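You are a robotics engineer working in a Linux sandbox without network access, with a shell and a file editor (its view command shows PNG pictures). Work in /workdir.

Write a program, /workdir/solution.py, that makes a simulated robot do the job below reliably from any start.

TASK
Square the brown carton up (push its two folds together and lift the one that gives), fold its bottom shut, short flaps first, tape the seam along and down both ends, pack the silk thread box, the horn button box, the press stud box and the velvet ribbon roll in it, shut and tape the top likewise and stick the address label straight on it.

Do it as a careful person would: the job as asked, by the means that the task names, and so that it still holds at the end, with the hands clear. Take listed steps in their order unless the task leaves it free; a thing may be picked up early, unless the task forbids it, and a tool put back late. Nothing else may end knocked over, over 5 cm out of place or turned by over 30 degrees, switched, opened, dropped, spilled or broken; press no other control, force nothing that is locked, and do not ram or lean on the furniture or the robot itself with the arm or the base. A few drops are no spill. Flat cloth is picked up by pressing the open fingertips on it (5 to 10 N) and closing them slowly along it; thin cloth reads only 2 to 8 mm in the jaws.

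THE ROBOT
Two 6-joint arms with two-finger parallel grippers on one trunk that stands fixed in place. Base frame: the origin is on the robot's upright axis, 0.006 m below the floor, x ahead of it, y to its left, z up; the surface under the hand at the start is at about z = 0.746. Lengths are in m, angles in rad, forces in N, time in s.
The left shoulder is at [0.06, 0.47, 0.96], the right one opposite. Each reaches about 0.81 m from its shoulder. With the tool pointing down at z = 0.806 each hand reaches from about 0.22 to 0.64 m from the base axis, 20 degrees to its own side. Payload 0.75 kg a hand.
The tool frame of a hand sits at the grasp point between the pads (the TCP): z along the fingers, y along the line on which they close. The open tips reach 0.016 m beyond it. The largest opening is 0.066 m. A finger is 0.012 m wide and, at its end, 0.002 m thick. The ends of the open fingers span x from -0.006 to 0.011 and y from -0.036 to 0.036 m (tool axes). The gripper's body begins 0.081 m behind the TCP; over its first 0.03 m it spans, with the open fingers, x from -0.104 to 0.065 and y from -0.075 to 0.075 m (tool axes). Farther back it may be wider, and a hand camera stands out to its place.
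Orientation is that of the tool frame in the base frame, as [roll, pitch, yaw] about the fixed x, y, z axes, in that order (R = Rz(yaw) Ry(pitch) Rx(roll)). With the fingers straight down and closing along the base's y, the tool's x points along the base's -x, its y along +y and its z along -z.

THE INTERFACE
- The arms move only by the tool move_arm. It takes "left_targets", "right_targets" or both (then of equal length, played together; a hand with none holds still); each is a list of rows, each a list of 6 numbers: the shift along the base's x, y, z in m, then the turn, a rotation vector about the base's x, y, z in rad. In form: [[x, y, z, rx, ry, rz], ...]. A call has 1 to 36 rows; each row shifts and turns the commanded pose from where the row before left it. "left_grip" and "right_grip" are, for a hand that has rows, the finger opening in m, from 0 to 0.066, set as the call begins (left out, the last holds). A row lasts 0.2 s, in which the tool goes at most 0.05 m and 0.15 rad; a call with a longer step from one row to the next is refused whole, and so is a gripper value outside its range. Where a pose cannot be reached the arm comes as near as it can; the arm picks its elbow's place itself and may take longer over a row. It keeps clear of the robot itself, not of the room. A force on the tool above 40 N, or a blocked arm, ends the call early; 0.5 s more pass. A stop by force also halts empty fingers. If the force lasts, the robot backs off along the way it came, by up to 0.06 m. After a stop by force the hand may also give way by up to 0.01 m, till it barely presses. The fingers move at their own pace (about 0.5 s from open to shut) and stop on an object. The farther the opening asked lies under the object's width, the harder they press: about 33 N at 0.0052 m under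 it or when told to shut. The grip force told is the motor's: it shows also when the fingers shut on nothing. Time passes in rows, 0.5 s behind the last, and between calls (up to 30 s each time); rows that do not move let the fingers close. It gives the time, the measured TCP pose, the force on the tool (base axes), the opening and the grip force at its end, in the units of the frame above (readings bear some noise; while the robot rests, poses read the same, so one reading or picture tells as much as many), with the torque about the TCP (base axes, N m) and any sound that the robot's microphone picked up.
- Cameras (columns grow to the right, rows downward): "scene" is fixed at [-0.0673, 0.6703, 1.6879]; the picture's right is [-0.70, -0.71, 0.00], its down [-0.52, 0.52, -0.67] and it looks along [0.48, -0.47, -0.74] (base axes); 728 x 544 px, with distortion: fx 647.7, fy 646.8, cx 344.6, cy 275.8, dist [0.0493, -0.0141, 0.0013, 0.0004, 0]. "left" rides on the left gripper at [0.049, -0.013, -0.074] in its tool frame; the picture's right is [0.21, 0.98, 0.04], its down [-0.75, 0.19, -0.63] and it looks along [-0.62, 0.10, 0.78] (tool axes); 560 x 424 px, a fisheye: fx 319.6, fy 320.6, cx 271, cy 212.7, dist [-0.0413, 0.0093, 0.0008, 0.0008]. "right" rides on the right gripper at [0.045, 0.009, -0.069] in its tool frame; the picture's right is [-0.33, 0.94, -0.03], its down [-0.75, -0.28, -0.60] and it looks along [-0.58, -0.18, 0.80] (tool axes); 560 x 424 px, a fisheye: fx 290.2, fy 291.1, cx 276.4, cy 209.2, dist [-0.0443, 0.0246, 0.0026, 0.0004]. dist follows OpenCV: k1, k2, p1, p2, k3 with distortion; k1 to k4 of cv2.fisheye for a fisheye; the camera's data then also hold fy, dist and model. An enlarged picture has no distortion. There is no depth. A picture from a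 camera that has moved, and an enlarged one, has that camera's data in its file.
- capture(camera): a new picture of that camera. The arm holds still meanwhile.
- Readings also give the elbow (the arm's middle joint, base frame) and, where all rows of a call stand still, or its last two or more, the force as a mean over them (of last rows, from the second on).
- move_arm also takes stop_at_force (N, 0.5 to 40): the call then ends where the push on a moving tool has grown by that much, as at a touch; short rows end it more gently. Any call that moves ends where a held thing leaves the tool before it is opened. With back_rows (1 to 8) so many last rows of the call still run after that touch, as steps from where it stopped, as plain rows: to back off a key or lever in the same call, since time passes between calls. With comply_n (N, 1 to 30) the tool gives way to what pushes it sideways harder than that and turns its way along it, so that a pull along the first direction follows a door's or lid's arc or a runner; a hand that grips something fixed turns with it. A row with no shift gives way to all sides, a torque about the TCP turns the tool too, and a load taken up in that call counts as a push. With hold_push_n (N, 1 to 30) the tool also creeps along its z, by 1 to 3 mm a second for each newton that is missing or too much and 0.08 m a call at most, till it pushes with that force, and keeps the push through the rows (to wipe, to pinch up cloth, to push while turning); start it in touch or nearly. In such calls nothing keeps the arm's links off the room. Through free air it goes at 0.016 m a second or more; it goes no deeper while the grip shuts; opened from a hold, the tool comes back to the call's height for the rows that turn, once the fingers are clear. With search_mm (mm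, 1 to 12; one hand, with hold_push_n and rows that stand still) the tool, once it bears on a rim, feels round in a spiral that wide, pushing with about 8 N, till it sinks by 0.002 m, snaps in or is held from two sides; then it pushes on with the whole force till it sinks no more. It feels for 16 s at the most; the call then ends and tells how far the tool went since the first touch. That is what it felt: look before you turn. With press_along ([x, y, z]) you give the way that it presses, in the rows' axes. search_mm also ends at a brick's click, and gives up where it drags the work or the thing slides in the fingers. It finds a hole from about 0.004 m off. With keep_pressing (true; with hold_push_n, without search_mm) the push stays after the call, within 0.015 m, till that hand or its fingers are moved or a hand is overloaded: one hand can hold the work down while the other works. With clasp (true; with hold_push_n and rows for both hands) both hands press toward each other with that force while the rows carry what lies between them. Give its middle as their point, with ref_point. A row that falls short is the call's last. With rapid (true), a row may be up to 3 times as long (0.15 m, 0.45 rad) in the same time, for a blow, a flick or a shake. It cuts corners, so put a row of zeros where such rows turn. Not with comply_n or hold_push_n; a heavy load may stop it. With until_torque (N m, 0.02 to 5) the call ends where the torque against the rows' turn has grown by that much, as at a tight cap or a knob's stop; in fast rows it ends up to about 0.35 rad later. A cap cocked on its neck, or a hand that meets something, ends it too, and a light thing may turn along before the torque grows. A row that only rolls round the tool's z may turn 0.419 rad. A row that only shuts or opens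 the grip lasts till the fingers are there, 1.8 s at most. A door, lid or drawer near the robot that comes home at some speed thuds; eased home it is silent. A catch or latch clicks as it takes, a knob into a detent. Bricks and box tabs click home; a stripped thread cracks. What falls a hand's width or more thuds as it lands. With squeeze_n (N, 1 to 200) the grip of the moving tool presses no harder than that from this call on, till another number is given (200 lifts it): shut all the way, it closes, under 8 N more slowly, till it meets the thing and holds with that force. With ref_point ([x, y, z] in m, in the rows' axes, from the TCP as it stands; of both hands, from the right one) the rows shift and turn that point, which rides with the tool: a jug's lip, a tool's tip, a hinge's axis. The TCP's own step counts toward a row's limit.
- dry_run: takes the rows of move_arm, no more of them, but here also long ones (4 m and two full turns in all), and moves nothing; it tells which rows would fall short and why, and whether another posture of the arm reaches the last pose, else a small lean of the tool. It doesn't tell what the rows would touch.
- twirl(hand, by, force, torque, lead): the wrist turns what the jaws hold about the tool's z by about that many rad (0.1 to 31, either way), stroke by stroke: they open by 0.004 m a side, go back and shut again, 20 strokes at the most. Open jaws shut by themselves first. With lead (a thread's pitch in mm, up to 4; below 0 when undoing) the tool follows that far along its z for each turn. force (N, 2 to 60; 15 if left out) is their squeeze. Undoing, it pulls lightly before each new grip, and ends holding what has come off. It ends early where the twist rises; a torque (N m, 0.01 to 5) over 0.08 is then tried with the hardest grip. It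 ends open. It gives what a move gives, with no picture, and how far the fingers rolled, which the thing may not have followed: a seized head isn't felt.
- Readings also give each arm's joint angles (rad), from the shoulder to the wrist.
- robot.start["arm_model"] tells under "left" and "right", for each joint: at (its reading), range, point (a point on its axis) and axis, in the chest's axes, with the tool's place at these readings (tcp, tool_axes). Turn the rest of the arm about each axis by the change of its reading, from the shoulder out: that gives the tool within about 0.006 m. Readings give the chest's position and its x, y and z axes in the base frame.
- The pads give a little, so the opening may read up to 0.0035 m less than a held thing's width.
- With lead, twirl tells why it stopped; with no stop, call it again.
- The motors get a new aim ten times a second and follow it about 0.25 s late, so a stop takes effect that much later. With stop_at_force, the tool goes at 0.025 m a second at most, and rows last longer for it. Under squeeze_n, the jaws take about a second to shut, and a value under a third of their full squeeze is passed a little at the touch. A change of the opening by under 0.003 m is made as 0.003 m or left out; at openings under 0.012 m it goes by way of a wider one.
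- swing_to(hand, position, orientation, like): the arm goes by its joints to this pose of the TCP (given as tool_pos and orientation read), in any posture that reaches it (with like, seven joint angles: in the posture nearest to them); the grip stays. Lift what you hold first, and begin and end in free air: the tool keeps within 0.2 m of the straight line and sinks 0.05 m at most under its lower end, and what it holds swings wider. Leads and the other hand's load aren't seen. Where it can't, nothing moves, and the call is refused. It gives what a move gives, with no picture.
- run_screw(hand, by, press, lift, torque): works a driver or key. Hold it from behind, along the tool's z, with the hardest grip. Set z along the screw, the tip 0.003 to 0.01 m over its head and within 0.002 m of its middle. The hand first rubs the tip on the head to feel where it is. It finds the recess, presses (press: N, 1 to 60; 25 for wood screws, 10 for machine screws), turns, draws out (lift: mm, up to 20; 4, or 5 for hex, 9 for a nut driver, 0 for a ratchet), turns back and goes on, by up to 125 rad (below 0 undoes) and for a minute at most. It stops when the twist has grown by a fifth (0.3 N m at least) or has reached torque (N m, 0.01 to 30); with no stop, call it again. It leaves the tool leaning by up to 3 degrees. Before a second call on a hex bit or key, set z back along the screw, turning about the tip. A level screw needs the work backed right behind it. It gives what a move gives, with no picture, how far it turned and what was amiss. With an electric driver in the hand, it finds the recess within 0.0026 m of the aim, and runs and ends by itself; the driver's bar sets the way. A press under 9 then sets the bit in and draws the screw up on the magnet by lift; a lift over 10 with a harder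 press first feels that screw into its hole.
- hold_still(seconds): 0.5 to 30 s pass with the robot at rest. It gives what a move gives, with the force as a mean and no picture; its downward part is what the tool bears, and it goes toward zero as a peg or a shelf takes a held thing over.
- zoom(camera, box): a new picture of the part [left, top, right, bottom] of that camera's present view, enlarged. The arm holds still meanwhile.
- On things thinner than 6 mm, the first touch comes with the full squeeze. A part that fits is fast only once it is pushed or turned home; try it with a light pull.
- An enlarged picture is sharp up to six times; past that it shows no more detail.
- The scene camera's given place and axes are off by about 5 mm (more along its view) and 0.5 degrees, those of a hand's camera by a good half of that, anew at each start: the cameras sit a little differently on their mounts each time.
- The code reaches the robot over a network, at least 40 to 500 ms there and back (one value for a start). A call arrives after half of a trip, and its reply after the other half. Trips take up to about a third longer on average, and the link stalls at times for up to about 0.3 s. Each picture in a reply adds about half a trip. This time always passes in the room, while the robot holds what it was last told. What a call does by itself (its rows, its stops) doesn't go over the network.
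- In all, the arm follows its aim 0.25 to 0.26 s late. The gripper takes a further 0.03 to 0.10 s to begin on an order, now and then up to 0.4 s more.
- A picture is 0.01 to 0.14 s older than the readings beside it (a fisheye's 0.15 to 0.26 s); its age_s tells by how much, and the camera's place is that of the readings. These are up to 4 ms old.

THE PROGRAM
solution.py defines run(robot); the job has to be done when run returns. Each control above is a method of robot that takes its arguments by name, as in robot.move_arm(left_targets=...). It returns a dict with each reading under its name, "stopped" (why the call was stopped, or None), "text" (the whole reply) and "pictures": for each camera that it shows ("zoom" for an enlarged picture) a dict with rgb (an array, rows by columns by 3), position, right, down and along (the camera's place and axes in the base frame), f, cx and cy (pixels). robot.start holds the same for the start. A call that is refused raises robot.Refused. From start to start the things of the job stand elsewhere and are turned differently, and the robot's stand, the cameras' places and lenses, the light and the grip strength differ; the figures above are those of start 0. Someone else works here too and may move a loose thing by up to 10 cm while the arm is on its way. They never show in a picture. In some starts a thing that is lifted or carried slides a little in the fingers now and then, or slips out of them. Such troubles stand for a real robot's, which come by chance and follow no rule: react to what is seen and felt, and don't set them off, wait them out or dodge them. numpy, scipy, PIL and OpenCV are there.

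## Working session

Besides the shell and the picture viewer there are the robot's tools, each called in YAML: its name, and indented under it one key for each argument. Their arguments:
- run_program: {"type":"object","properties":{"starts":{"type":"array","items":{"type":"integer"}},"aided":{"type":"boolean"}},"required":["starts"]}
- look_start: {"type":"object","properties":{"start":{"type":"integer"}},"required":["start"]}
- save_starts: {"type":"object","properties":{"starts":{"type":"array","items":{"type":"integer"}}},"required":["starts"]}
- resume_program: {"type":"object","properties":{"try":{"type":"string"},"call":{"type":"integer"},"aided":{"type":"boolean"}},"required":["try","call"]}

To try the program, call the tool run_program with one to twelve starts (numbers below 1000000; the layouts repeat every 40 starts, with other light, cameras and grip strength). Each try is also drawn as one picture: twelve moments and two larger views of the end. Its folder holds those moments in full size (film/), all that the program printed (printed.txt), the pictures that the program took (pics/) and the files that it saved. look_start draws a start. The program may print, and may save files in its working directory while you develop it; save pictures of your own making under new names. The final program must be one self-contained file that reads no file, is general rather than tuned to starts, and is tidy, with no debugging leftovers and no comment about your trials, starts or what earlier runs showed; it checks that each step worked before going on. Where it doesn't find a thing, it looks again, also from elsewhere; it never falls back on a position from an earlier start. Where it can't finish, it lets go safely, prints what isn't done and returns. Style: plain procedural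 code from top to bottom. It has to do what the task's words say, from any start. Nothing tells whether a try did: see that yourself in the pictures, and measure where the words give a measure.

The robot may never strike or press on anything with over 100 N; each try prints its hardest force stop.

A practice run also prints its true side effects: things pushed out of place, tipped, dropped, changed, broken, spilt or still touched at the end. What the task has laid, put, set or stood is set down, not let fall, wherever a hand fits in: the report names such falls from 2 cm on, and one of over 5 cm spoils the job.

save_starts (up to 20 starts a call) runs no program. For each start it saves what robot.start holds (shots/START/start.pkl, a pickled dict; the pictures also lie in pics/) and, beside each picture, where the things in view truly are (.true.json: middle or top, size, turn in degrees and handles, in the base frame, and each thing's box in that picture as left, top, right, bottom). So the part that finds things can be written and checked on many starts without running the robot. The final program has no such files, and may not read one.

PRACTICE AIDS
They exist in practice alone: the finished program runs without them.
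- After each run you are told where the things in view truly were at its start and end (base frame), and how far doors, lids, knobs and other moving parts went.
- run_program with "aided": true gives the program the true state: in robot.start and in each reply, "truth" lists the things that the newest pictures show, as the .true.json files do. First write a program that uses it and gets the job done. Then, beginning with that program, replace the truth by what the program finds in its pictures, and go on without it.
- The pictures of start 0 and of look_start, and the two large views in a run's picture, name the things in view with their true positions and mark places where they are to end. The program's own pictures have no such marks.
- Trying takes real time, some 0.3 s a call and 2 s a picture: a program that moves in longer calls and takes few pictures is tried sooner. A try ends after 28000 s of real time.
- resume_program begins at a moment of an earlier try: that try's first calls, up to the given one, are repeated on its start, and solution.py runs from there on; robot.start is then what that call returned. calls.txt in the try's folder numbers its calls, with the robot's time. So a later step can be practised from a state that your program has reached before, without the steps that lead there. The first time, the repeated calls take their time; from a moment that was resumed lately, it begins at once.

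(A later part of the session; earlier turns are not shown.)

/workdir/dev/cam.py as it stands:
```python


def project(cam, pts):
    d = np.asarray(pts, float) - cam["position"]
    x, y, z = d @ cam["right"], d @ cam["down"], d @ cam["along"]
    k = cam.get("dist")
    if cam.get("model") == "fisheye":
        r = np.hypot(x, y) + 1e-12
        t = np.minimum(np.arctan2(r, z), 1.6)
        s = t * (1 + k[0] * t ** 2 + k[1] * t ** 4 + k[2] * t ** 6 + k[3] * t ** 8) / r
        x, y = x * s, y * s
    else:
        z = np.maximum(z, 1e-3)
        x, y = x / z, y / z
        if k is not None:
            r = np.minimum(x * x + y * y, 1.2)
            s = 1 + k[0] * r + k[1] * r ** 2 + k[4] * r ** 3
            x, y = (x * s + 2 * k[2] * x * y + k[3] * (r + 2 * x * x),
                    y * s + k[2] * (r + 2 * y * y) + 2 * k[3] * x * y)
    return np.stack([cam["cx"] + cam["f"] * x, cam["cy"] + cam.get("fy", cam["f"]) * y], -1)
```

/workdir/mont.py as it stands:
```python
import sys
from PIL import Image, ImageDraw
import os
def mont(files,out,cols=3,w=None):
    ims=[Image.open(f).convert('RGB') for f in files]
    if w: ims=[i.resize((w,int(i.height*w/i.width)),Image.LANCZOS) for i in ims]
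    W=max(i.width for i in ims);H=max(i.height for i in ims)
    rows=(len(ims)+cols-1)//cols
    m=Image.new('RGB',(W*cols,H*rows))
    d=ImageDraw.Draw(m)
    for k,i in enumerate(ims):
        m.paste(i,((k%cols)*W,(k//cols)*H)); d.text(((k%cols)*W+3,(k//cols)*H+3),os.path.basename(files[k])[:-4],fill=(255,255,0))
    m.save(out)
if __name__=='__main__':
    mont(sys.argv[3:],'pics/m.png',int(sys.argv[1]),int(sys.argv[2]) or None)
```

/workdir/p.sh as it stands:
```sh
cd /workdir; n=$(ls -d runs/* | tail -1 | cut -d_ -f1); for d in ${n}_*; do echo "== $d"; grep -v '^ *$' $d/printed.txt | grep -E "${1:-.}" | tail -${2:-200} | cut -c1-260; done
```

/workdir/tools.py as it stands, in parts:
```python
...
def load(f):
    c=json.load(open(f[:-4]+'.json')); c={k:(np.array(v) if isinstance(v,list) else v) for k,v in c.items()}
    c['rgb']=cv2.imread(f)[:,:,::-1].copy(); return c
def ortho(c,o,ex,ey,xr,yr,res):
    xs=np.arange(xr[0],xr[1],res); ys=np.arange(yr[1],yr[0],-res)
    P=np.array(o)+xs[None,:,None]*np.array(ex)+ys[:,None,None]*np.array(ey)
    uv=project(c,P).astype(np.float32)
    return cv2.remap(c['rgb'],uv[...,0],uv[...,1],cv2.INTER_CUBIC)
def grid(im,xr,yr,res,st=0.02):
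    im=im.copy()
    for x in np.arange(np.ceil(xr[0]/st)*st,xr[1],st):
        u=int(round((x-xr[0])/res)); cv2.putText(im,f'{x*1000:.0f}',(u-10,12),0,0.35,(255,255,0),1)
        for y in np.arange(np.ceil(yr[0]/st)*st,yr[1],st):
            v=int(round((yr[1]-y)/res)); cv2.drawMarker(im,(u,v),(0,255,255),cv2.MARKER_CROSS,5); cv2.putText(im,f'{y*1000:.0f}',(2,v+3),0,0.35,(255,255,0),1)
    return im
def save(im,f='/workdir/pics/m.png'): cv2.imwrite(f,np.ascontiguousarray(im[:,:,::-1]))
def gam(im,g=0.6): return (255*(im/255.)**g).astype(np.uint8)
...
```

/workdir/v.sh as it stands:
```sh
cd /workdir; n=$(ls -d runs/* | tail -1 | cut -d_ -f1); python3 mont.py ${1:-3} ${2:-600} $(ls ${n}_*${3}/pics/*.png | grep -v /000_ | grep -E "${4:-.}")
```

run_program:
  starts: [2,9,7,10]
  aided: true

```text
start 2: the program ran to its end; ended at 41 s after 44 calls; force stops 0; side effects: swap carton back is still touched; swap carton left is still touched; picture: runs/009_start2/film.png
truly, at the start (base frame, m): brown carton middle [0.424, -0.089, 0.758], turned -90.0 degrees; silk thread box middle [0.288, 0.1, 0.772], turned 90.0 degrees; brown carton inside top [0.38, -0.089, 0.835], turned -90.0 degrees; horn button box middle [0.346, 0.249, 0.771], turned 147.0 degrees; press stud box middle [0.48, 0.257, 0.769], turned -102.0 degrees; velvet ribbon roll middle [0.377, 0.079, 0.77], turned 155.0 degrees; address label middle [0.498, 0.136, 0.832], turned -90.0 degrees; brown carton left bottom flap middle [0.339, -0.059, 0.765], turned to 0.0 degrees (shut 90.0, open 0.0); brown carton front bottom flap middle [0.336, -0.089, 0.758], turned to 0.0 degrees (shut 90.0, open 0.0); brown carton left wall middle [0.424, -0.059, 0.765], turned to 2.0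 degrees (shut 90.0, open 0.0); brown carton back bottom flap middle [0.336, -0.239, 0.768], turned to 0.0 degrees (shut 90.0, open 0.0); black project board middle [0.42, -0.164, 0.751], turned -90.0 degrees; brown carton back wall middle [0.425, -0.239, 0.768], turned to 178.0 degrees (shut 90.0, open 0.0); brown carton right bottom flap middle [0.34, -0.269, 0.761], turned to -0.0 degrees (shut 90.0, open 0.0); brown carton left top flap middle [0.509, -0.058, 0.765], turned to 0.0 degrees (shut 90.0, open 0.0); brown carton front top flap middle [0.513, -0.088, 0.758], turned to 0.0 degrees (shut 90.0, open 0.0)
truly, at the end (base frame, m): brown carton middle [0.43, -0.082, 0.762], turned -92.0 degrees; silk thread box middle [0.288, 0.1, 0.772], turned 90.0 degrees; brown carton inside top [0.385, -0.077, 0.839], turned -92.0 degrees; horn button box middle [0.347, 0.249, 0.771], turned 147.0 degrees; press stud box middle [0.48, 0.257, 0.769], turned -102.0 degrees; velvet ribbon roll middle [0.377, 0.08, 0.77], turned 154.0 degrees; address label middle [0.498, 0.137, 0.832], turned -90.0 degrees; brown carton right wall middle [0.423, -0.262, 0.771], turned to 2.0 degrees (shut 90.0, open 0.0); brown carton left wall middle [0.431, -0.052, 0.768], turned to 2.0 degrees (shut 90.0, open 0.0); brown carton right bottom flap middle [0.338, -0.258, 0.771], turned to -0.0 degrees (shut 90.0, open 0.0); brown carton left bottom flap middle [0.346, -0.048, 0.768], turned to 0.0 degrees (shut 90.0, open 0.0); brown carton back wall middle [0.424, -0.231, 0.777], turned to 178.0 degrees (shut 90.0, open 0.0); brown carton back bottom flap middle [0.335, -0.228, 0.777], turned to 0.0 degrees (shut 90.0, open 0.0); brown carton front bottom flap middle [0.341, -0.078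, 0.762], turned to 0.0 degrees (shut 90.0, open 0.0); brown carton right top flap middle [0.507, -0.265, 0.771], turned to -0.0 degrees (shut 90.0, open 0.0); brown carton left top flap middle [0.516, -0.055, 0.768], turned to 0.0 degrees (shut 90.0, open 0.0)
truly, parts that move: brown carton left bottom flap turns from 90 (shut) to 0 (open) degrees: 0 at the start, 0 to 0 on the way, 0 at the end; brown carton front bottom flap turns from 90 (shut) to 0 (open) degrees: 0 at the start, 0 to 0 on the way, 0 at the end; brown carton left wall turns from 90 (shut) to 0 (open) degrees: 2 at the start, 2 to 2 on the way, 2 at the end; brown carton back bottom flap turns from 90 (shut) to 0 (open) degrees: 0 at the start, 0 to 0 on the way, 0 at the end; brown carton back wall turns from 90 (shut) to 0 (open) degrees: 178 at the start, 178 to 178 on the way, 178 at the end; brown carton right bottom flap turns from 90 (shut) to 0 (open) degrees: -0 at the start, -0 to -0 on the way, -0 at the end; brown carton left top flap turns from 90 (shut) to 0 (open) degrees: 0 at the start, 0 to 0 on the way, 0 at the end; brown carton front top flap turns from 90 (shut) to 0 (open) degrees: 0 at the start, 0 to 0 on the way, 0 at the end

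start 9: the program ran to its end; ended at 42 s after 52 calls; force stops 1, the hardest at 40 N; side effects: parcel board is still touched; swap carton is still touched; swap carton back is still touched; swap carton left is still touched; picture: runs/009_start9/film.png
truly, at the start (base frame, m): brown carton middle [0.449, -0.078, 0.745], turned -93.0 degrees; silk thread box middle [0.343, 0.147, 0.76], turned -145.0 degrees; brown carton inside top [0.405, -0.076, 0.821], turned -93.0 degrees; horn button box middle [0.376, 0.245, 0.759], turned 87.0 degrees; press stud box middle [0.566, 0.259, 0.757], turned 161.0 degrees; velvet ribbon roll middle [0.427, 0.128, 0.757], turned 50.0 degrees; address label middle [0.535, 0.143, 0.818], turned -93.0 degrees; label feeder middle [0.561, 0.142, 0.78], turned -93.0 degrees; brown carton front bottom flap middle [0.361, -0.074, 0.745], turned to 0.0 degrees (shut 90.0, open 0.0); brown carton left bottom flap middle [0.366, -0.044, 0.751], turned to 0.0 degrees (shut 90.0, open 0.0); brown carton back bottom flap middle [0.353, -0.223, 0.754], turned to 0.0 degrees (shut 90.0, open 0.0); brown carton left wall middle [0.451, -0.048, 0.751], turned to 2.0 degrees (shut 90.0, open 0.0); brown carton right bottom flap middle [0.356, -0.254, 0.747], turned to -0.0 degrees (shut 90.0, open 0.0); black project board middle [0.441, -0.153, 0.737], turned -93.0 degrees; brown carton back wall middle [0.442, -0.228, 0.754], turned to 178.0 degrees (shut 90.0, open 0.0); brown carton right wall middle [0.44, -0.258, 0.747], turned to 2.0 degrees (shut 90.0, open 0.0)
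truly, at the end (base frame, m): brown carton middle [0.456, -0.072, 0.751], turned -95.0 degrees; silk thread box middle [0.343, 0.147, 0.76], turned -145.0 degrees; brown carton inside top [0.411, -0.065, 0.827], turned -95.0 degrees; horn button box middle [0.376, 0.245, 0.759], turned 87.0 degrees; press stud box middle [0.567, 0.259, 0.757], turned 161.0 degrees; velvet ribbon roll middle [0.427, 0.128, 0.757], turned 50.0 degrees; address label middle [0.535, 0.143, 0.818], turned -93.0 degrees; brown carton right wall middle [0.441, -0.252, 0.763], turned to 2.0 degrees (shut 90.0, open 0.0); brown carton left wall middle [0.458, -0.042, 0.756], turned to 2.0 degrees (shut 90.0, open 0.0); brown carton right bottom flap middle [0.356, -0.244, 0.763], turned to 0.0 degrees (shut 90.0, open 0.0); brown carton left bottom flap middle [0.374, -0.035, 0.755], turned to 0.0 degrees (shut 90.0, open 0.0); brown carton back wall middle [0.443, -0.221, 0.768], turned to 178.0 degrees (shut 90.0, open 0.0); brown carton back bottom flap middle [0.355, -0.214, 0.768], turned to 0.0 degrees (shut 90.0, open 0.0); brown carton front bottom flap middle [0.367, -0.065, 0.751], turned to 0.1 degrees (shut 90.0, open 0.0); brown carton right top flap middle [0.526, -0.258, 0.763], turned to -0.0 degrees (shut 90.0, open 0.0); brown carton left top flap middle [0.543, -0.049, 0.756], turned to 0.0 degrees (shut 90.0, open 0.0)
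truly, parts that move: brown carton front bottom flap turns from 90 (shut) to 0 (open) degrees: 0 at the start, 0 to 0.1 on the way, 0.1 at the end; brown carton left bottom flap turns from 90 (shut) to 0 (open) degrees: 0 at the start, 0 to 0 on the way, 0 at the end; brown carton back bottom flap turns from 90 (shut) to 0 (open) degrees: 0 at the start, 0 to 0 on the way, 0 at the end; brown carton left wall turns from 90 (shut) to 0 (open) degrees: 2 at the start, 2 to 2 on the way, 2 at the end; brown carton right bottom flap turns from 90 (shut) to 0 (open) degrees: -0 at the start, -0 to -0 on the way, 0 at the end; brown carton back wall turns from 90 (shut) to 0 (open) degrees: 178 at the start, 178 to 178 on the way, 178 at the end; brown carton right wall turns from 90 (shut) to 0 (open) degrees: 2 at the start, 2 to 2 on the way, 2 at the end; brown carton left top flap turns from 90 (shut) to 0 (open) degrees: 0 at the start, 0 to 0 on the way, 0 at the end

start 7: the program ran to its end; ended at 66 s after 58 calls; force stops 1, the hardest at 40 N; side effects: swap carton is still touched; swap carton right is still touched; swap carton back is still touched; swap carton left is still touched; picture: runs/009_start7/film.png
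truly, at the start (base frame, m): brown carton middle [0.463, -0.104, 0.755], turned -96.0 degrees; silk thread box middle [0.341, 0.15, 0.769], turned -164.0 degrees; brown carton inside top [0.418, -0.099, 0.831], turned -96.0 degrees; horn button box middle [0.383, 0.252, 0.768], turned 92.0 degrees; press stud box middle [0.545, 0.231, 0.766], turned -151.0 degrees; velvet ribbon roll middle [0.431, 0.134, 0.768], turned 23.0 degrees; address label middle [0.559, 0.113, 0.828], turned -96.0 degrees; brown carton left bottom flap middle [0.381, -0.066, 0.761], turned to 0.0 degrees (shut 90.0, open 0.0); brown carton front bottom flap middle [0.374, -0.095, 0.755], turned to 0.0 degrees (shut 90.0, open 0.0); brown carton left wall middle [0.465, -0.074, 0.761], turned to 2.0 degrees (shut 90.0, open 0.0); brown carton back bottom flap middle [0.36, -0.244, 0.764], turned to 0.0 degrees (shut 90.0, open 0.0); black project board middle [0.45, -0.178, 0.747], turned -96.0 degrees; brown carton right bottom flap middle [0.361, -0.275, 0.757], turned to -0.0 degrees (shut 90.0, open 0.0); brown carton back wall middle [0.448, -0.253, 0.764], turned to 178.0 degrees (shut 90.0, open 0.0); brown carton right wall middle [0.445, -0.283, 0.757], turned to 2.0 degrees (shut 90.0, open 0.0); brown carton left top flap middle [0.55, -0.082, 0.761], turned to 0.0 degrees (shut 90.0, open 0.0)
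truly, at the end (base frame, m): brown carton middle [0.475, -0.097, 0.761], turned -94.0 degrees; silk thread box middle [0.341, 0.15, 0.769], turned -164.0 degrees; brown carton inside top [0.431, -0.089, 0.838], turned -94.0 degrees; horn button box middle [0.383, 0.252, 0.768], turned 92.0 degrees; press stud box middle [0.545, 0.231, 0.766], turned -151.0 degrees; velvet ribbon roll middle [0.431, 0.134, 0.768], turned 23.0 degrees; address label middle [0.559, 0.113, 0.828], turned -96.0 degrees; brown carton left wall middle [0.477, -0.066, 0.768], turned to 3.2 degrees (shut 90.0, open 0.0); brown carton right bottom flap middle [0.376, -0.269, 0.776], turned to -0.0 degrees (shut 90.0, open 0.0); brown carton right wall middle [0.461, -0.276, 0.776], turned to 3.2 degrees (shut 90.0, open 0.0); brown carton left bottom flap middle [0.393, -0.06, 0.768], turned to 0.0 degrees (shut 90.0, open 0.0); brown carton back wall middle [0.463, -0.245, 0.782], turned to 176.8 degrees (shut 90.0, open 0.0); brown carton back bottom flap middle [0.375, -0.238, 0.783], turned to 0.0 degrees (shut 90.0, open 0.0); brown carton front bottom flap middle [0.386, -0.09, 0.762], turned to 0.0 degrees (shut 90.0, open 0.0); red tape gun middle [0.429, -0.498, 0.782], turned 4.0 degrees; brown carton left top flap middle [0.562, -0.073, 0.767], turned to 0.0 degrees (shut 90.0, open 0.0)
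truly, parts that move: brown carton left bottom flap turns from 90 (shut) to 0 (open) degrees: 0 at the start, 0 to 0 on the way, 0 at the end; brown carton front bottom flap turns from 90 (shut) to 0 (open) degrees: 0 at the start, 0 to 0 on the way, 0 at the end; brown carton left wall turns from 90 (shut) to 0 (open) degrees: 2 at the start, 2 to 3.6 on the way, 3.2 at the end; brown carton back bottom flap turns from 90 (shut) to 0 (open) degrees: 0 at the start, 0 to 0 on the way, 0 at the end; brown carton right bottom flap turns from 90 (shut) to 0 (open) degrees: -0 at the start, -0 to -0 on the way, -0 at the end; brown carton back wall turns from 90 (shut) to 0 (open) degrees: 178 at the start, 176.4 to 178 on the way, 176.8 at the end; brown carton right wall turns from 90 (shut) to 0 (open) degrees: 2 at the start, 2 to 3.6 on the way, 3.2 at the end; brown carton left top flap turns from 90 (shut) to 0 (open) degrees: 0 at the start, 0 to 0 on the way, 0 at the end

start 10: the program ran to its end; ended at 38 s after 38 calls; force stops 0; side effects: parcel board is still touched; swap carton left is still touched; picture: runs/009_start10/film.png
truly, at the start (base frame, m): brown carton middle [0.47, -0.119, 0.745], turned -91.0 degrees; silk thread box middle [0.316, 0.05, 0.76], turned 107.0 degrees; brown carton inside top [0.425, -0.119, 0.822], turned -91.0 degrees; horn button box middle [0.354, 0.191, 0.759], turned 12.0 degrees; press stud box middle [0.531, 0.224, 0.757], turned -130.0 degrees; velvet ribbon roll middle [0.43, 0.082, 0.757], turned 91.0 degrees; address label middle [0.548, 0.105, 0.818], turned -91.0 degrees; brown carton left bottom flap middle [0.385, -0.088, 0.751], turned to 0.0 degrees (shut 90.0, open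 0.0); brown carton front bottom flap middle [0.381, -0.118, 0.745], turned to 0.0 degrees (shut 90.0, open 0.0); brown carton back bottom flap middle [0.379, -0.268, 0.754], turned to 0.0 degrees (shut 90.0, open 0.0); brown carton left wall middle [0.47, -0.089, 0.751], turned to 2.0 degrees (shut 90.0, open 0.0); black project board middle [0.464, -0.194, 0.737], turned -91.0 degrees; brown carton right bottom flap middle [0.382, -0.298, 0.747], turned to -0.0 degrees (shut 90.0, open 0.0); brown carton back wall middle [0.468, -0.269, 0.754], turned to 178.0 degrees (shut 90.0, open 0.0); brown carton right wall middle [0.467, -0.299, 0.747], turned to 2.0 degrees (shut 90.0, open 0.0); brown carton left top flap middle [0.555, -0.09, 0.751], turned to 0.0 degrees (shut 90.0, open 0.0)
truly, at the end (base frame, m): brown carton middle [0.467, -0.122, 0.745], turned -91.0 degrees; silk thread box middle [0.316, 0.05, 0.76], turned 107.0 degrees; horn button box middle [0.354, 0.191, 0.759], turned 12.0 degrees; press stud box middle [0.531, 0.224, 0.757], turned -130.0 degrees; velvet ribbon roll middle [0.43, 0.082, 0.757], turned 91.0 degrees; address label middle [0.548, 0.105, 0.818], turned -91.0 degrees; brown carton left wall middle [0.468, -0.092, 0.751], turned to 2.0 degrees (shut 90.0, open 0.0); brown carton left bottom flap middle [0.383, -0.09, 0.751], turned to 0.0 degrees (shut 90.0, open 0.0); brown carton front bottom flap middle [0.378, -0.12, 0.745], turned to 0.0 degrees (shut 90.0, open 0.0); brown carton left top flap middle [0.553, -0.093, 0.751], turned to 0.1 degrees (shut 90.0, open 0.0); brown carton right wall middle [0.463, -0.302, 0.747], turned to 2.0 degrees (shut 90.0, open 0.0); brown carton back wall middle [0.464, -0.272, 0.754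], turned to 178.0 degrees (shut 90.0, open 0.0); brown carton front top flap middle [0.556, -0.124, 0.745], turned to -0.0 degrees (shut 90.0, open 0.0); brown carton right bottom flap middle [0.378, -0.3, 0.747], turned to -0.0 degrees (shut 90.0, open 0.0); label feeder middle [0.574, 0.104, 0.781], turned -91.0 degrees; brown carton back bottom flap middle [0.375, -0.27, 0.754], turned to 0.1 degrees (shut 90.0, open 0.0)
truly, parts that move: brown carton left bottom flap turns from 90 (shut) to 0 (open) degrees: 0 at the start, 0 to 0 on the way, 0 at the end; brown carton front bottom flap turns from 90 (shut) to 0 (open) degrees: 0 at the start, 0 to 0 on the way, 0 at the end; brown carton back bottom flap turns from 90 (shut) to 0 (open) degrees: 0 at the start, 0 to 0.1 on the way, 0.1 at the end; brown carton left wall turns from 90 (shut) to 0 (open) degrees: 2 at the start, 2 to 2 on the way, 2 at the end; brown carton right bottom flap turns from 90 (shut) to 0 (open) degrees: -0 at the start, -0 to -0 on the way, -0 at the end; brown carton back wall turns from 90 (shut) to 0 (open) degrees: 178 at the start, 178 to 178 on the way, 178 at the end; brown carton right wall turns from 90 (shut) to 0 (open) degrees: 2 at the start, 2 to 2 on the way, 2 at the end; brown carton left top flap turns from 90 (shut) to 0 (open) degrees: 0 at the start, 0 to 0.1 on the way, 0.1 at the end
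```

```bash
cd /workdir; sh v.sh 4 500 "" "left|right"; sh p.sh . 5
```

```text
== runs/009_start10
R 36.5 [ 0.437 -0.344  0.883] e [ -5.  -4. -10.] [-0.1  3.6  0. ] F [0.9, -0.1, -4.5] g 0.0198 
   T carton[0.467, -0.122, 0.745] y-91.0 t0 BW=178.0 LW=2.0 RW=2.0 
R 37.4 [ 0.438 -0.334  0.902] e [ -4.  -4. -11.] [-0.1  3.6  0. ] F [-0.3, 0.4, -4.6] g 0.0198 
   T carton[0.467, -0.122, 0.745] y-91.0 t0 BW=178.0 LW=2.0 RW=2.0 
   T carton[0.467, -0.122, 0.745] y-91.0 t0 BW=178.0 LW=2.0 RW=2.0 
== runs/009_start2
R 39.7 [ 0.39  -0.343  0.782] e [ -9. -28. -13.] [-2.4  4.7  0.4] F [-2.4, -23.3, -5.6] g 0.0205 
   T carton[0.43, -0.082, 0.761] y-92.0 t1 BW=178.0 LW=2.0 RW=2.0 
R 40.6 [ 0.391 -0.343  0.786] e [ -9. -28. -13.] [-2.4  4.7  0.4] F [-1.8, -23.5, -5.2] g 0.0205 
   T carton[0.43, -0.082, 0.762] y-92.0 t2 BW=178.0 LW=2.0 RW=2.0 
   T carton[0.43, -0.082, 0.762] y-92.0 t2 BW=178.0 LW=2.0 RW=2.0 
== runs/009_start7
R 63.9 [ 0.412 -0.361  0.797] e [ -5.  -6. -10.] [-0.4  1.3 -0.6] F [-1.0, -3.8, -5.6] g 0.0204 
   T carton[0.474, -0.097, 0.76] y-95.0 t3 BW=176.8 LW=3.2 RW=3.2 
R 65.0 [ 0.412 -0.361  0.8  ] e [ -5.  -5. -10.] [-0.4  1.4 -0.6] F [-1.0, -4.5, -6.0] g 0.0204 
   T carton[0.475, -0.097, 0.761] y-95.0 t3 BW=176.8 LW=3.2 RW=3.2 
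   T carton[0.475, -0.097, 0.761] y-94.0 t3 BW=176.8 LW=3.2 RW=3.2 
== runs/009_start9
R 41.5 [ 0.399 -0.327  0.776] e [ -4.  -5. -12.] [-1.2  1.3 -0.6] F [0.8, -3.0, -5.9] g 0.0202 
   T carton[0.456, -0.073, 0.75] y-95.0 t2 BW=178.0 LW=2.0 RW=2.0 
R 42.3 [ 0.399 -0.327  0.78 ] e [ -4.  -5. -12.] [-1.1  1.2 -0.6] F [0.9, -2.6, -6.7] g 0.0202 
   T carton[0.456, -0.072, 0.751] y-95.0 t3 BW=178.0 LW=2.0 RW=2.0 
   T carton[0.456, -0.072, 0.751] y-95.0 t3 BW=178.0 LW=2.0 RW=2.0 
```

View /workdir/pics/m.png

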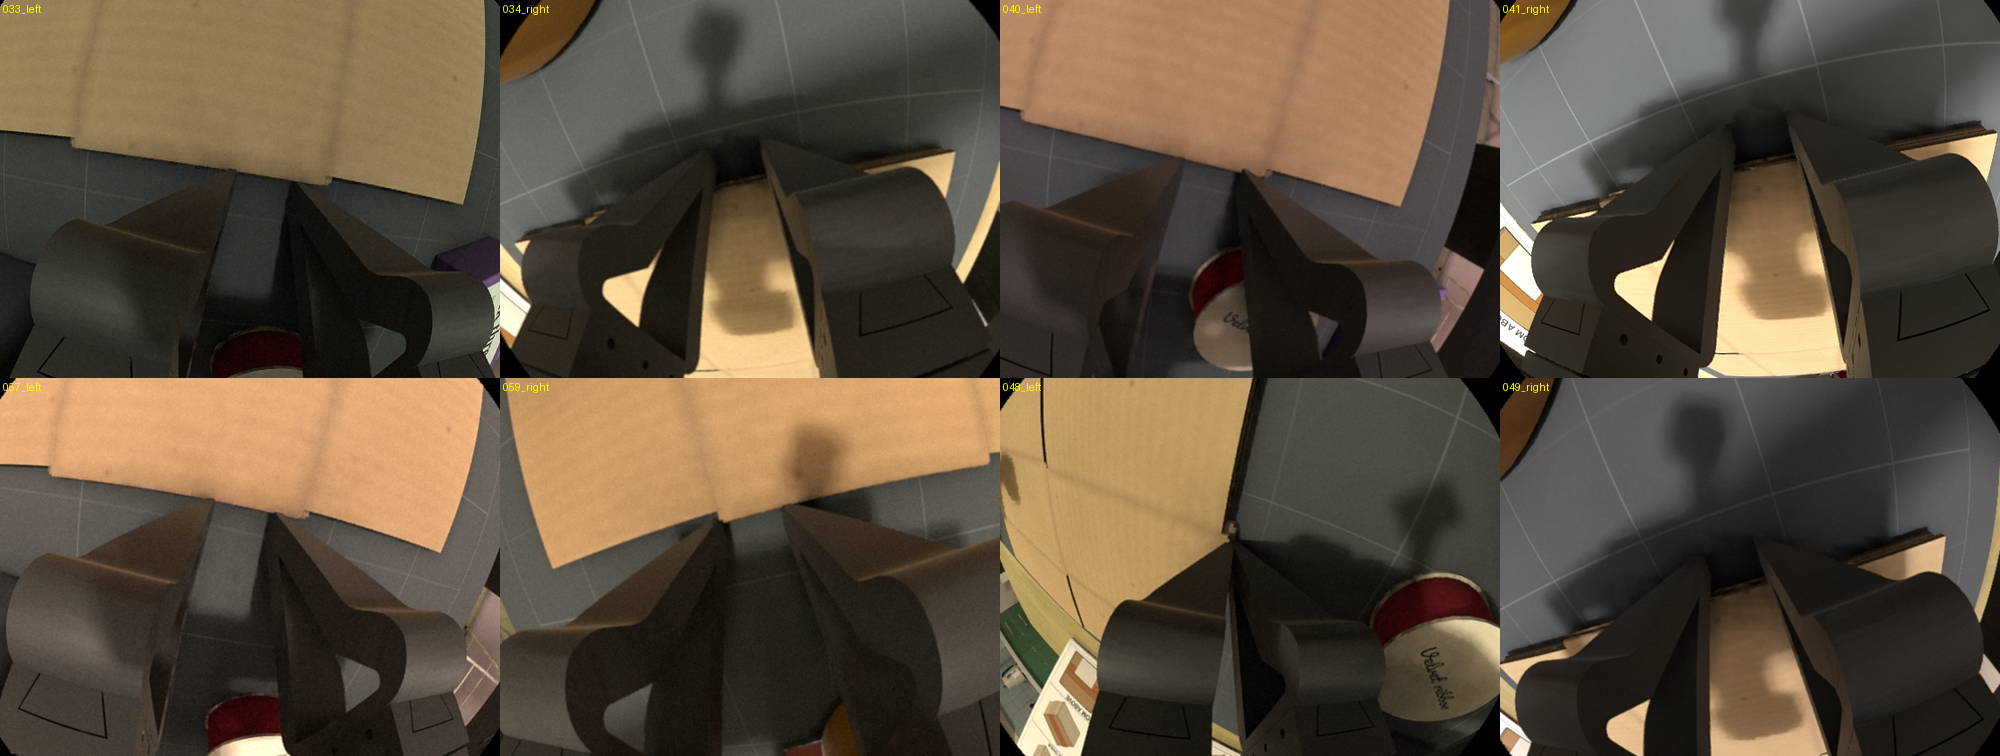

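```bash
cd /workdir; grep -v '^ *$' runs/009_start7/printed.txt | tail -46 | cut -c1-200; tail -18 runs/009_start7/calls.txt | tr '\n' ';'; python3 - <<'E'
from tools import *
c=load('runs/002_start4/pics/006_zoom.png')
a=np.radians(-5); ex=[np.cos(a),np.sin(a),0]; ey=[-np.sin(a),np.cos(a),0]
xr=(-0.38,0.02);yr=(-0.14,0.14);res=0.00025
save(grid(gam(ortho(c,[0.5035,-0.1043,0.769],ey,-np.array(ex),xr,yr,res)),xr,yr,res))
E
```

```text
R 46.0 [ 0.41  -0.366  0.777] e [ -5. -19.  -3.] [-1.9  1.  -2.4] F [-4.7, -18.6, -0.8] g 0.0201 
L 46.0 [0.452 0.021 0.769] e [12. 18.  6.] [ 2.1 -0.9  1.3] F [-10.5, 23.8, 13.5] g 0.021 
   T carton[0.47, -0.099, 0.755] y-95.0 t0 BW=178.0 LW=2.0 RW=2.0 
R 47.1 [ 0.411 -0.366  0.777] e [ -4. -22.  -3.] [-2.1  0.9 -2.7] F [-3.9, -21.2, -0.4] g 0.0204 
L 47.1 [0.453 0.021 0.769] e [14. 20.  6.] [ 2.2 -0.9  1.5] F [-11.0, 26.9, 12.8] g 0.021 
   T carton[0.471, -0.099, 0.755] y-94.0 t0 BW=177.9 LW=2.0 RW=2.1 
R 48.2 [ 0.412 -0.364  0.777] e [ -4. -23.  -3.] [-2.3  0.8 -2.9] F [-4.9, -24.4, 0.2] g 0.0204 
L 48.2 [0.453 0.021 0.769] e [15. 22.  6.] [ 2.4 -1.   1.6] F [-11.7, 27.6, 14.9] g 0.021 
   T carton[0.471, -0.099, 0.755] y-94.0 t0 BW=176.8 LW=3.2 RW=3.2 
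R 49.3 [ 0.413 -0.364  0.778] e [ -3. -26.  -2.] [-2.4  0.7 -3.1] F [-4.7, -26.9, 1.3] g 0.0204 
L 49.3 [0.454 0.022 0.769] e [17. 25.  6.] [ 2.6 -1.   1.8] F [-11.7, 29.3, 14.3] g 0.021 
   T carton[0.472, -0.098, 0.755] y-94.0 t0 BW=176.7 LW=3.3 RW=3.3 
R 50.4 [ 0.414 -0.364  0.778] e [ -2. -29.  -2.] [-2.5  0.6 -3.5] F [-6.6, -28.1, 0.9] g 0.0204 
L 50.4 [0.454 0.022 0.769] e [19. 26.  6.] [ 2.6 -1.   1.8] F [-9.9, 29.2, 14.8] g 0.021 
   T carton[0.473, -0.098, 0.755] y-94.0 t0 BW=176.5 LW=3.5 RW=3.5 
R 51.8 [ 0.416 -0.365  0.779] e [ -0. -33.  -1.] [-2.5  0.5 -3.9] F [3.1, -1.7, -0.2] g 0.0201 stopped in row 1 (left hand): the force on the tool passed its limit at 40 N (the readings are from after
L 51.8 [0.455 0.022 0.769] e [21. 28.  6.] [ 2.9 -0.9  2. ] F [-1.9, 1.9, 4.2] g 0.021 stopped in row 1 (left hand): the force on the tool passed its limit at 40 N (the readings are from after the sto
   T carton[0.474, -0.098, 0.755] y-94.0 t0 BW=176.4 LW=3.6 RW=3.6 
R 52.9 [ 0.416 -0.365  0.778] e [-0. -3. -0.] [ 0.   0.1 -0.4] F [-0.9, -4.1, 0.8] g 0.0204 
L 52.9 [0.455 0.022 0.769] e [1. 2. 0.] [ 0.1 -0.  -0. ] F [-5.5, 6.6, 2.9] g 0.0207 
   T carton[0.474, -0.098, 0.755] y-94.0 t0 BW=176.5 LW=3.5 RW=3.5 
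R 54.0 [ 0.416 -0.364  0.778] e [-0. -6. -0.] [-0.1  0.1 -0.6] F [-1.1, -5.7, 0.1] g 0.0204 
L 54.0 [0.455 0.022 0.769] e [3. 4. 0.] [ 0.2 -0.2  0.2] F [-3.5, 7.0, 3.8] g 0.0204 
   T carton[0.475, -0.098, 0.755] y-94.0 t0 BW=176.6 LW=3.4 RW=3.4 
R 55.1 [ 0.416 -0.363  0.778] e [-1. -7. -0.] [-0.2  0.  -0.7] F [-3.0, -7.1, 0.7] g 0.0204 
L 55.1 [0.456 0.023 0.769] e [5. 7. 1.] [ 0.7 -0.4  0. ] F [-8.5, 13.4, 1.1] g 0.0204 
   T carton[0.475, -0.097, 0.755] y-94.0 t0 BW=176.6 LW=3.4 RW=3.4 
   T carton[0.475, -0.097, 0.755] y-94.0 t0 BW=176.6 LW=3.4 RW=3.4 
   T carton[0.475, -0.097, 0.755] y-94.0 t0 BW=176.6 LW=3.4 RW=3.4 
R 57.3 [ 0.415 -0.362  0.778] e [-2. -7. -4.] [-0.5  0.4 -0.8] F [-2.9, -6.4, -1.8] g 0.0204 
   T carton[0.475, -0.097, 0.755] y-94.0 t0 BW=176.7 LW=3.3 RW=3.3 
R 58.4 [ 0.413 -0.362  0.778] e [-4. -7. -8.] [-0.6  1.1 -0.8] F [-1.6, -5.5, -4.8] g 0.0204 
   T carton[0.475, -0.097, 0.755] y-95.0 t0 BW=176.8 LW=3.2 RW=3.2 
R 59.5 [ 0.412 -0.362  0.78 ] e [ -5.  -7. -11.] [-0.6  1.4 -0.8] F [-1.1, -5.1, -5.6] g 0.0204 
   T carton[0.474, -0.097, 0.755] y-95.0 t0 BW=176.8 LW=3.2 RW=3.2 
R 60.6 [ 0.412 -0.362  0.784] e [ -5.  -6. -11.] [-0.6  1.4 -0.8] F [-1.4, -5.2, -5.2] g 0.0204 
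   T carton[0.474, -0.097, 0.756] y-95.0 t1 BW=176.8 LW=3.2 RW=3.2 
R 61.7 [ 0.412 -0.362  0.788] e [ -5.  -6. -11.] [-0.5  1.5 -0.7] F [-1.3, -5.5, -6.0] g 0.0204 
   T carton[0.474, -0.097, 0.758] y-95.0 t1 BW=176.8 LW=3.2 RW=3.2 
R 62.8 [ 0.412 -0.362  0.792] e [ -5.  -6. -11.] [-0.5  1.5 -0.7] F [-0.2, -4.5, -5.3] g 0.0204 
   T carton[0.474, -0.097, 0.759] y-95.0 t2 BW=176.8 LW=3.2 RW=3.2 
R 63.9 [ 0.412 -0.361  0.797] e [ -5.  -6. -10.] [-0.4  1.3 -0.6] F [-1.0, -3.8, -5.6] g 0.0204 
   T carton[0.474, -0.097, 0.76] y-95.0 t3 BW=176.8 LW=3.2 RW=3.2 
R 65.0 [ 0.412 -0.361  0.8  ] e [ -5.  -5. -10.] [-0.4  1.4 -0.6] F [-1.0, -4.5, -6.0] g 0.0204 
   T carton[0.475, -0.097, 0.761] y-95.0 t3 BW=176.8 LW=3.2 RW=3.2 
   T carton[0.475, -0.097, 0.761] y-94.0 t3 BW=176.8 LW=3.2 RW=3.2 
41 48.2 s move_arm;42 49.3 s move_arm;43 50.4 s move_arm;44 51.8 s move_arm;45 52.9 s move_arm;46 54.0 s move_arm;47 55.1 s move_arm;48 55.5 s capture;49 56.0 s capture;50 57.3 s move_arm;51 58.4 s move_arm;52 59.5 s move_arm;53 60.6 s move_arm;54 61.7 s move_arm;55 62.8 s move_arm;56 63.9 s move_arm;57 65.0 s move_arm;58 65.3 s zoom;
```

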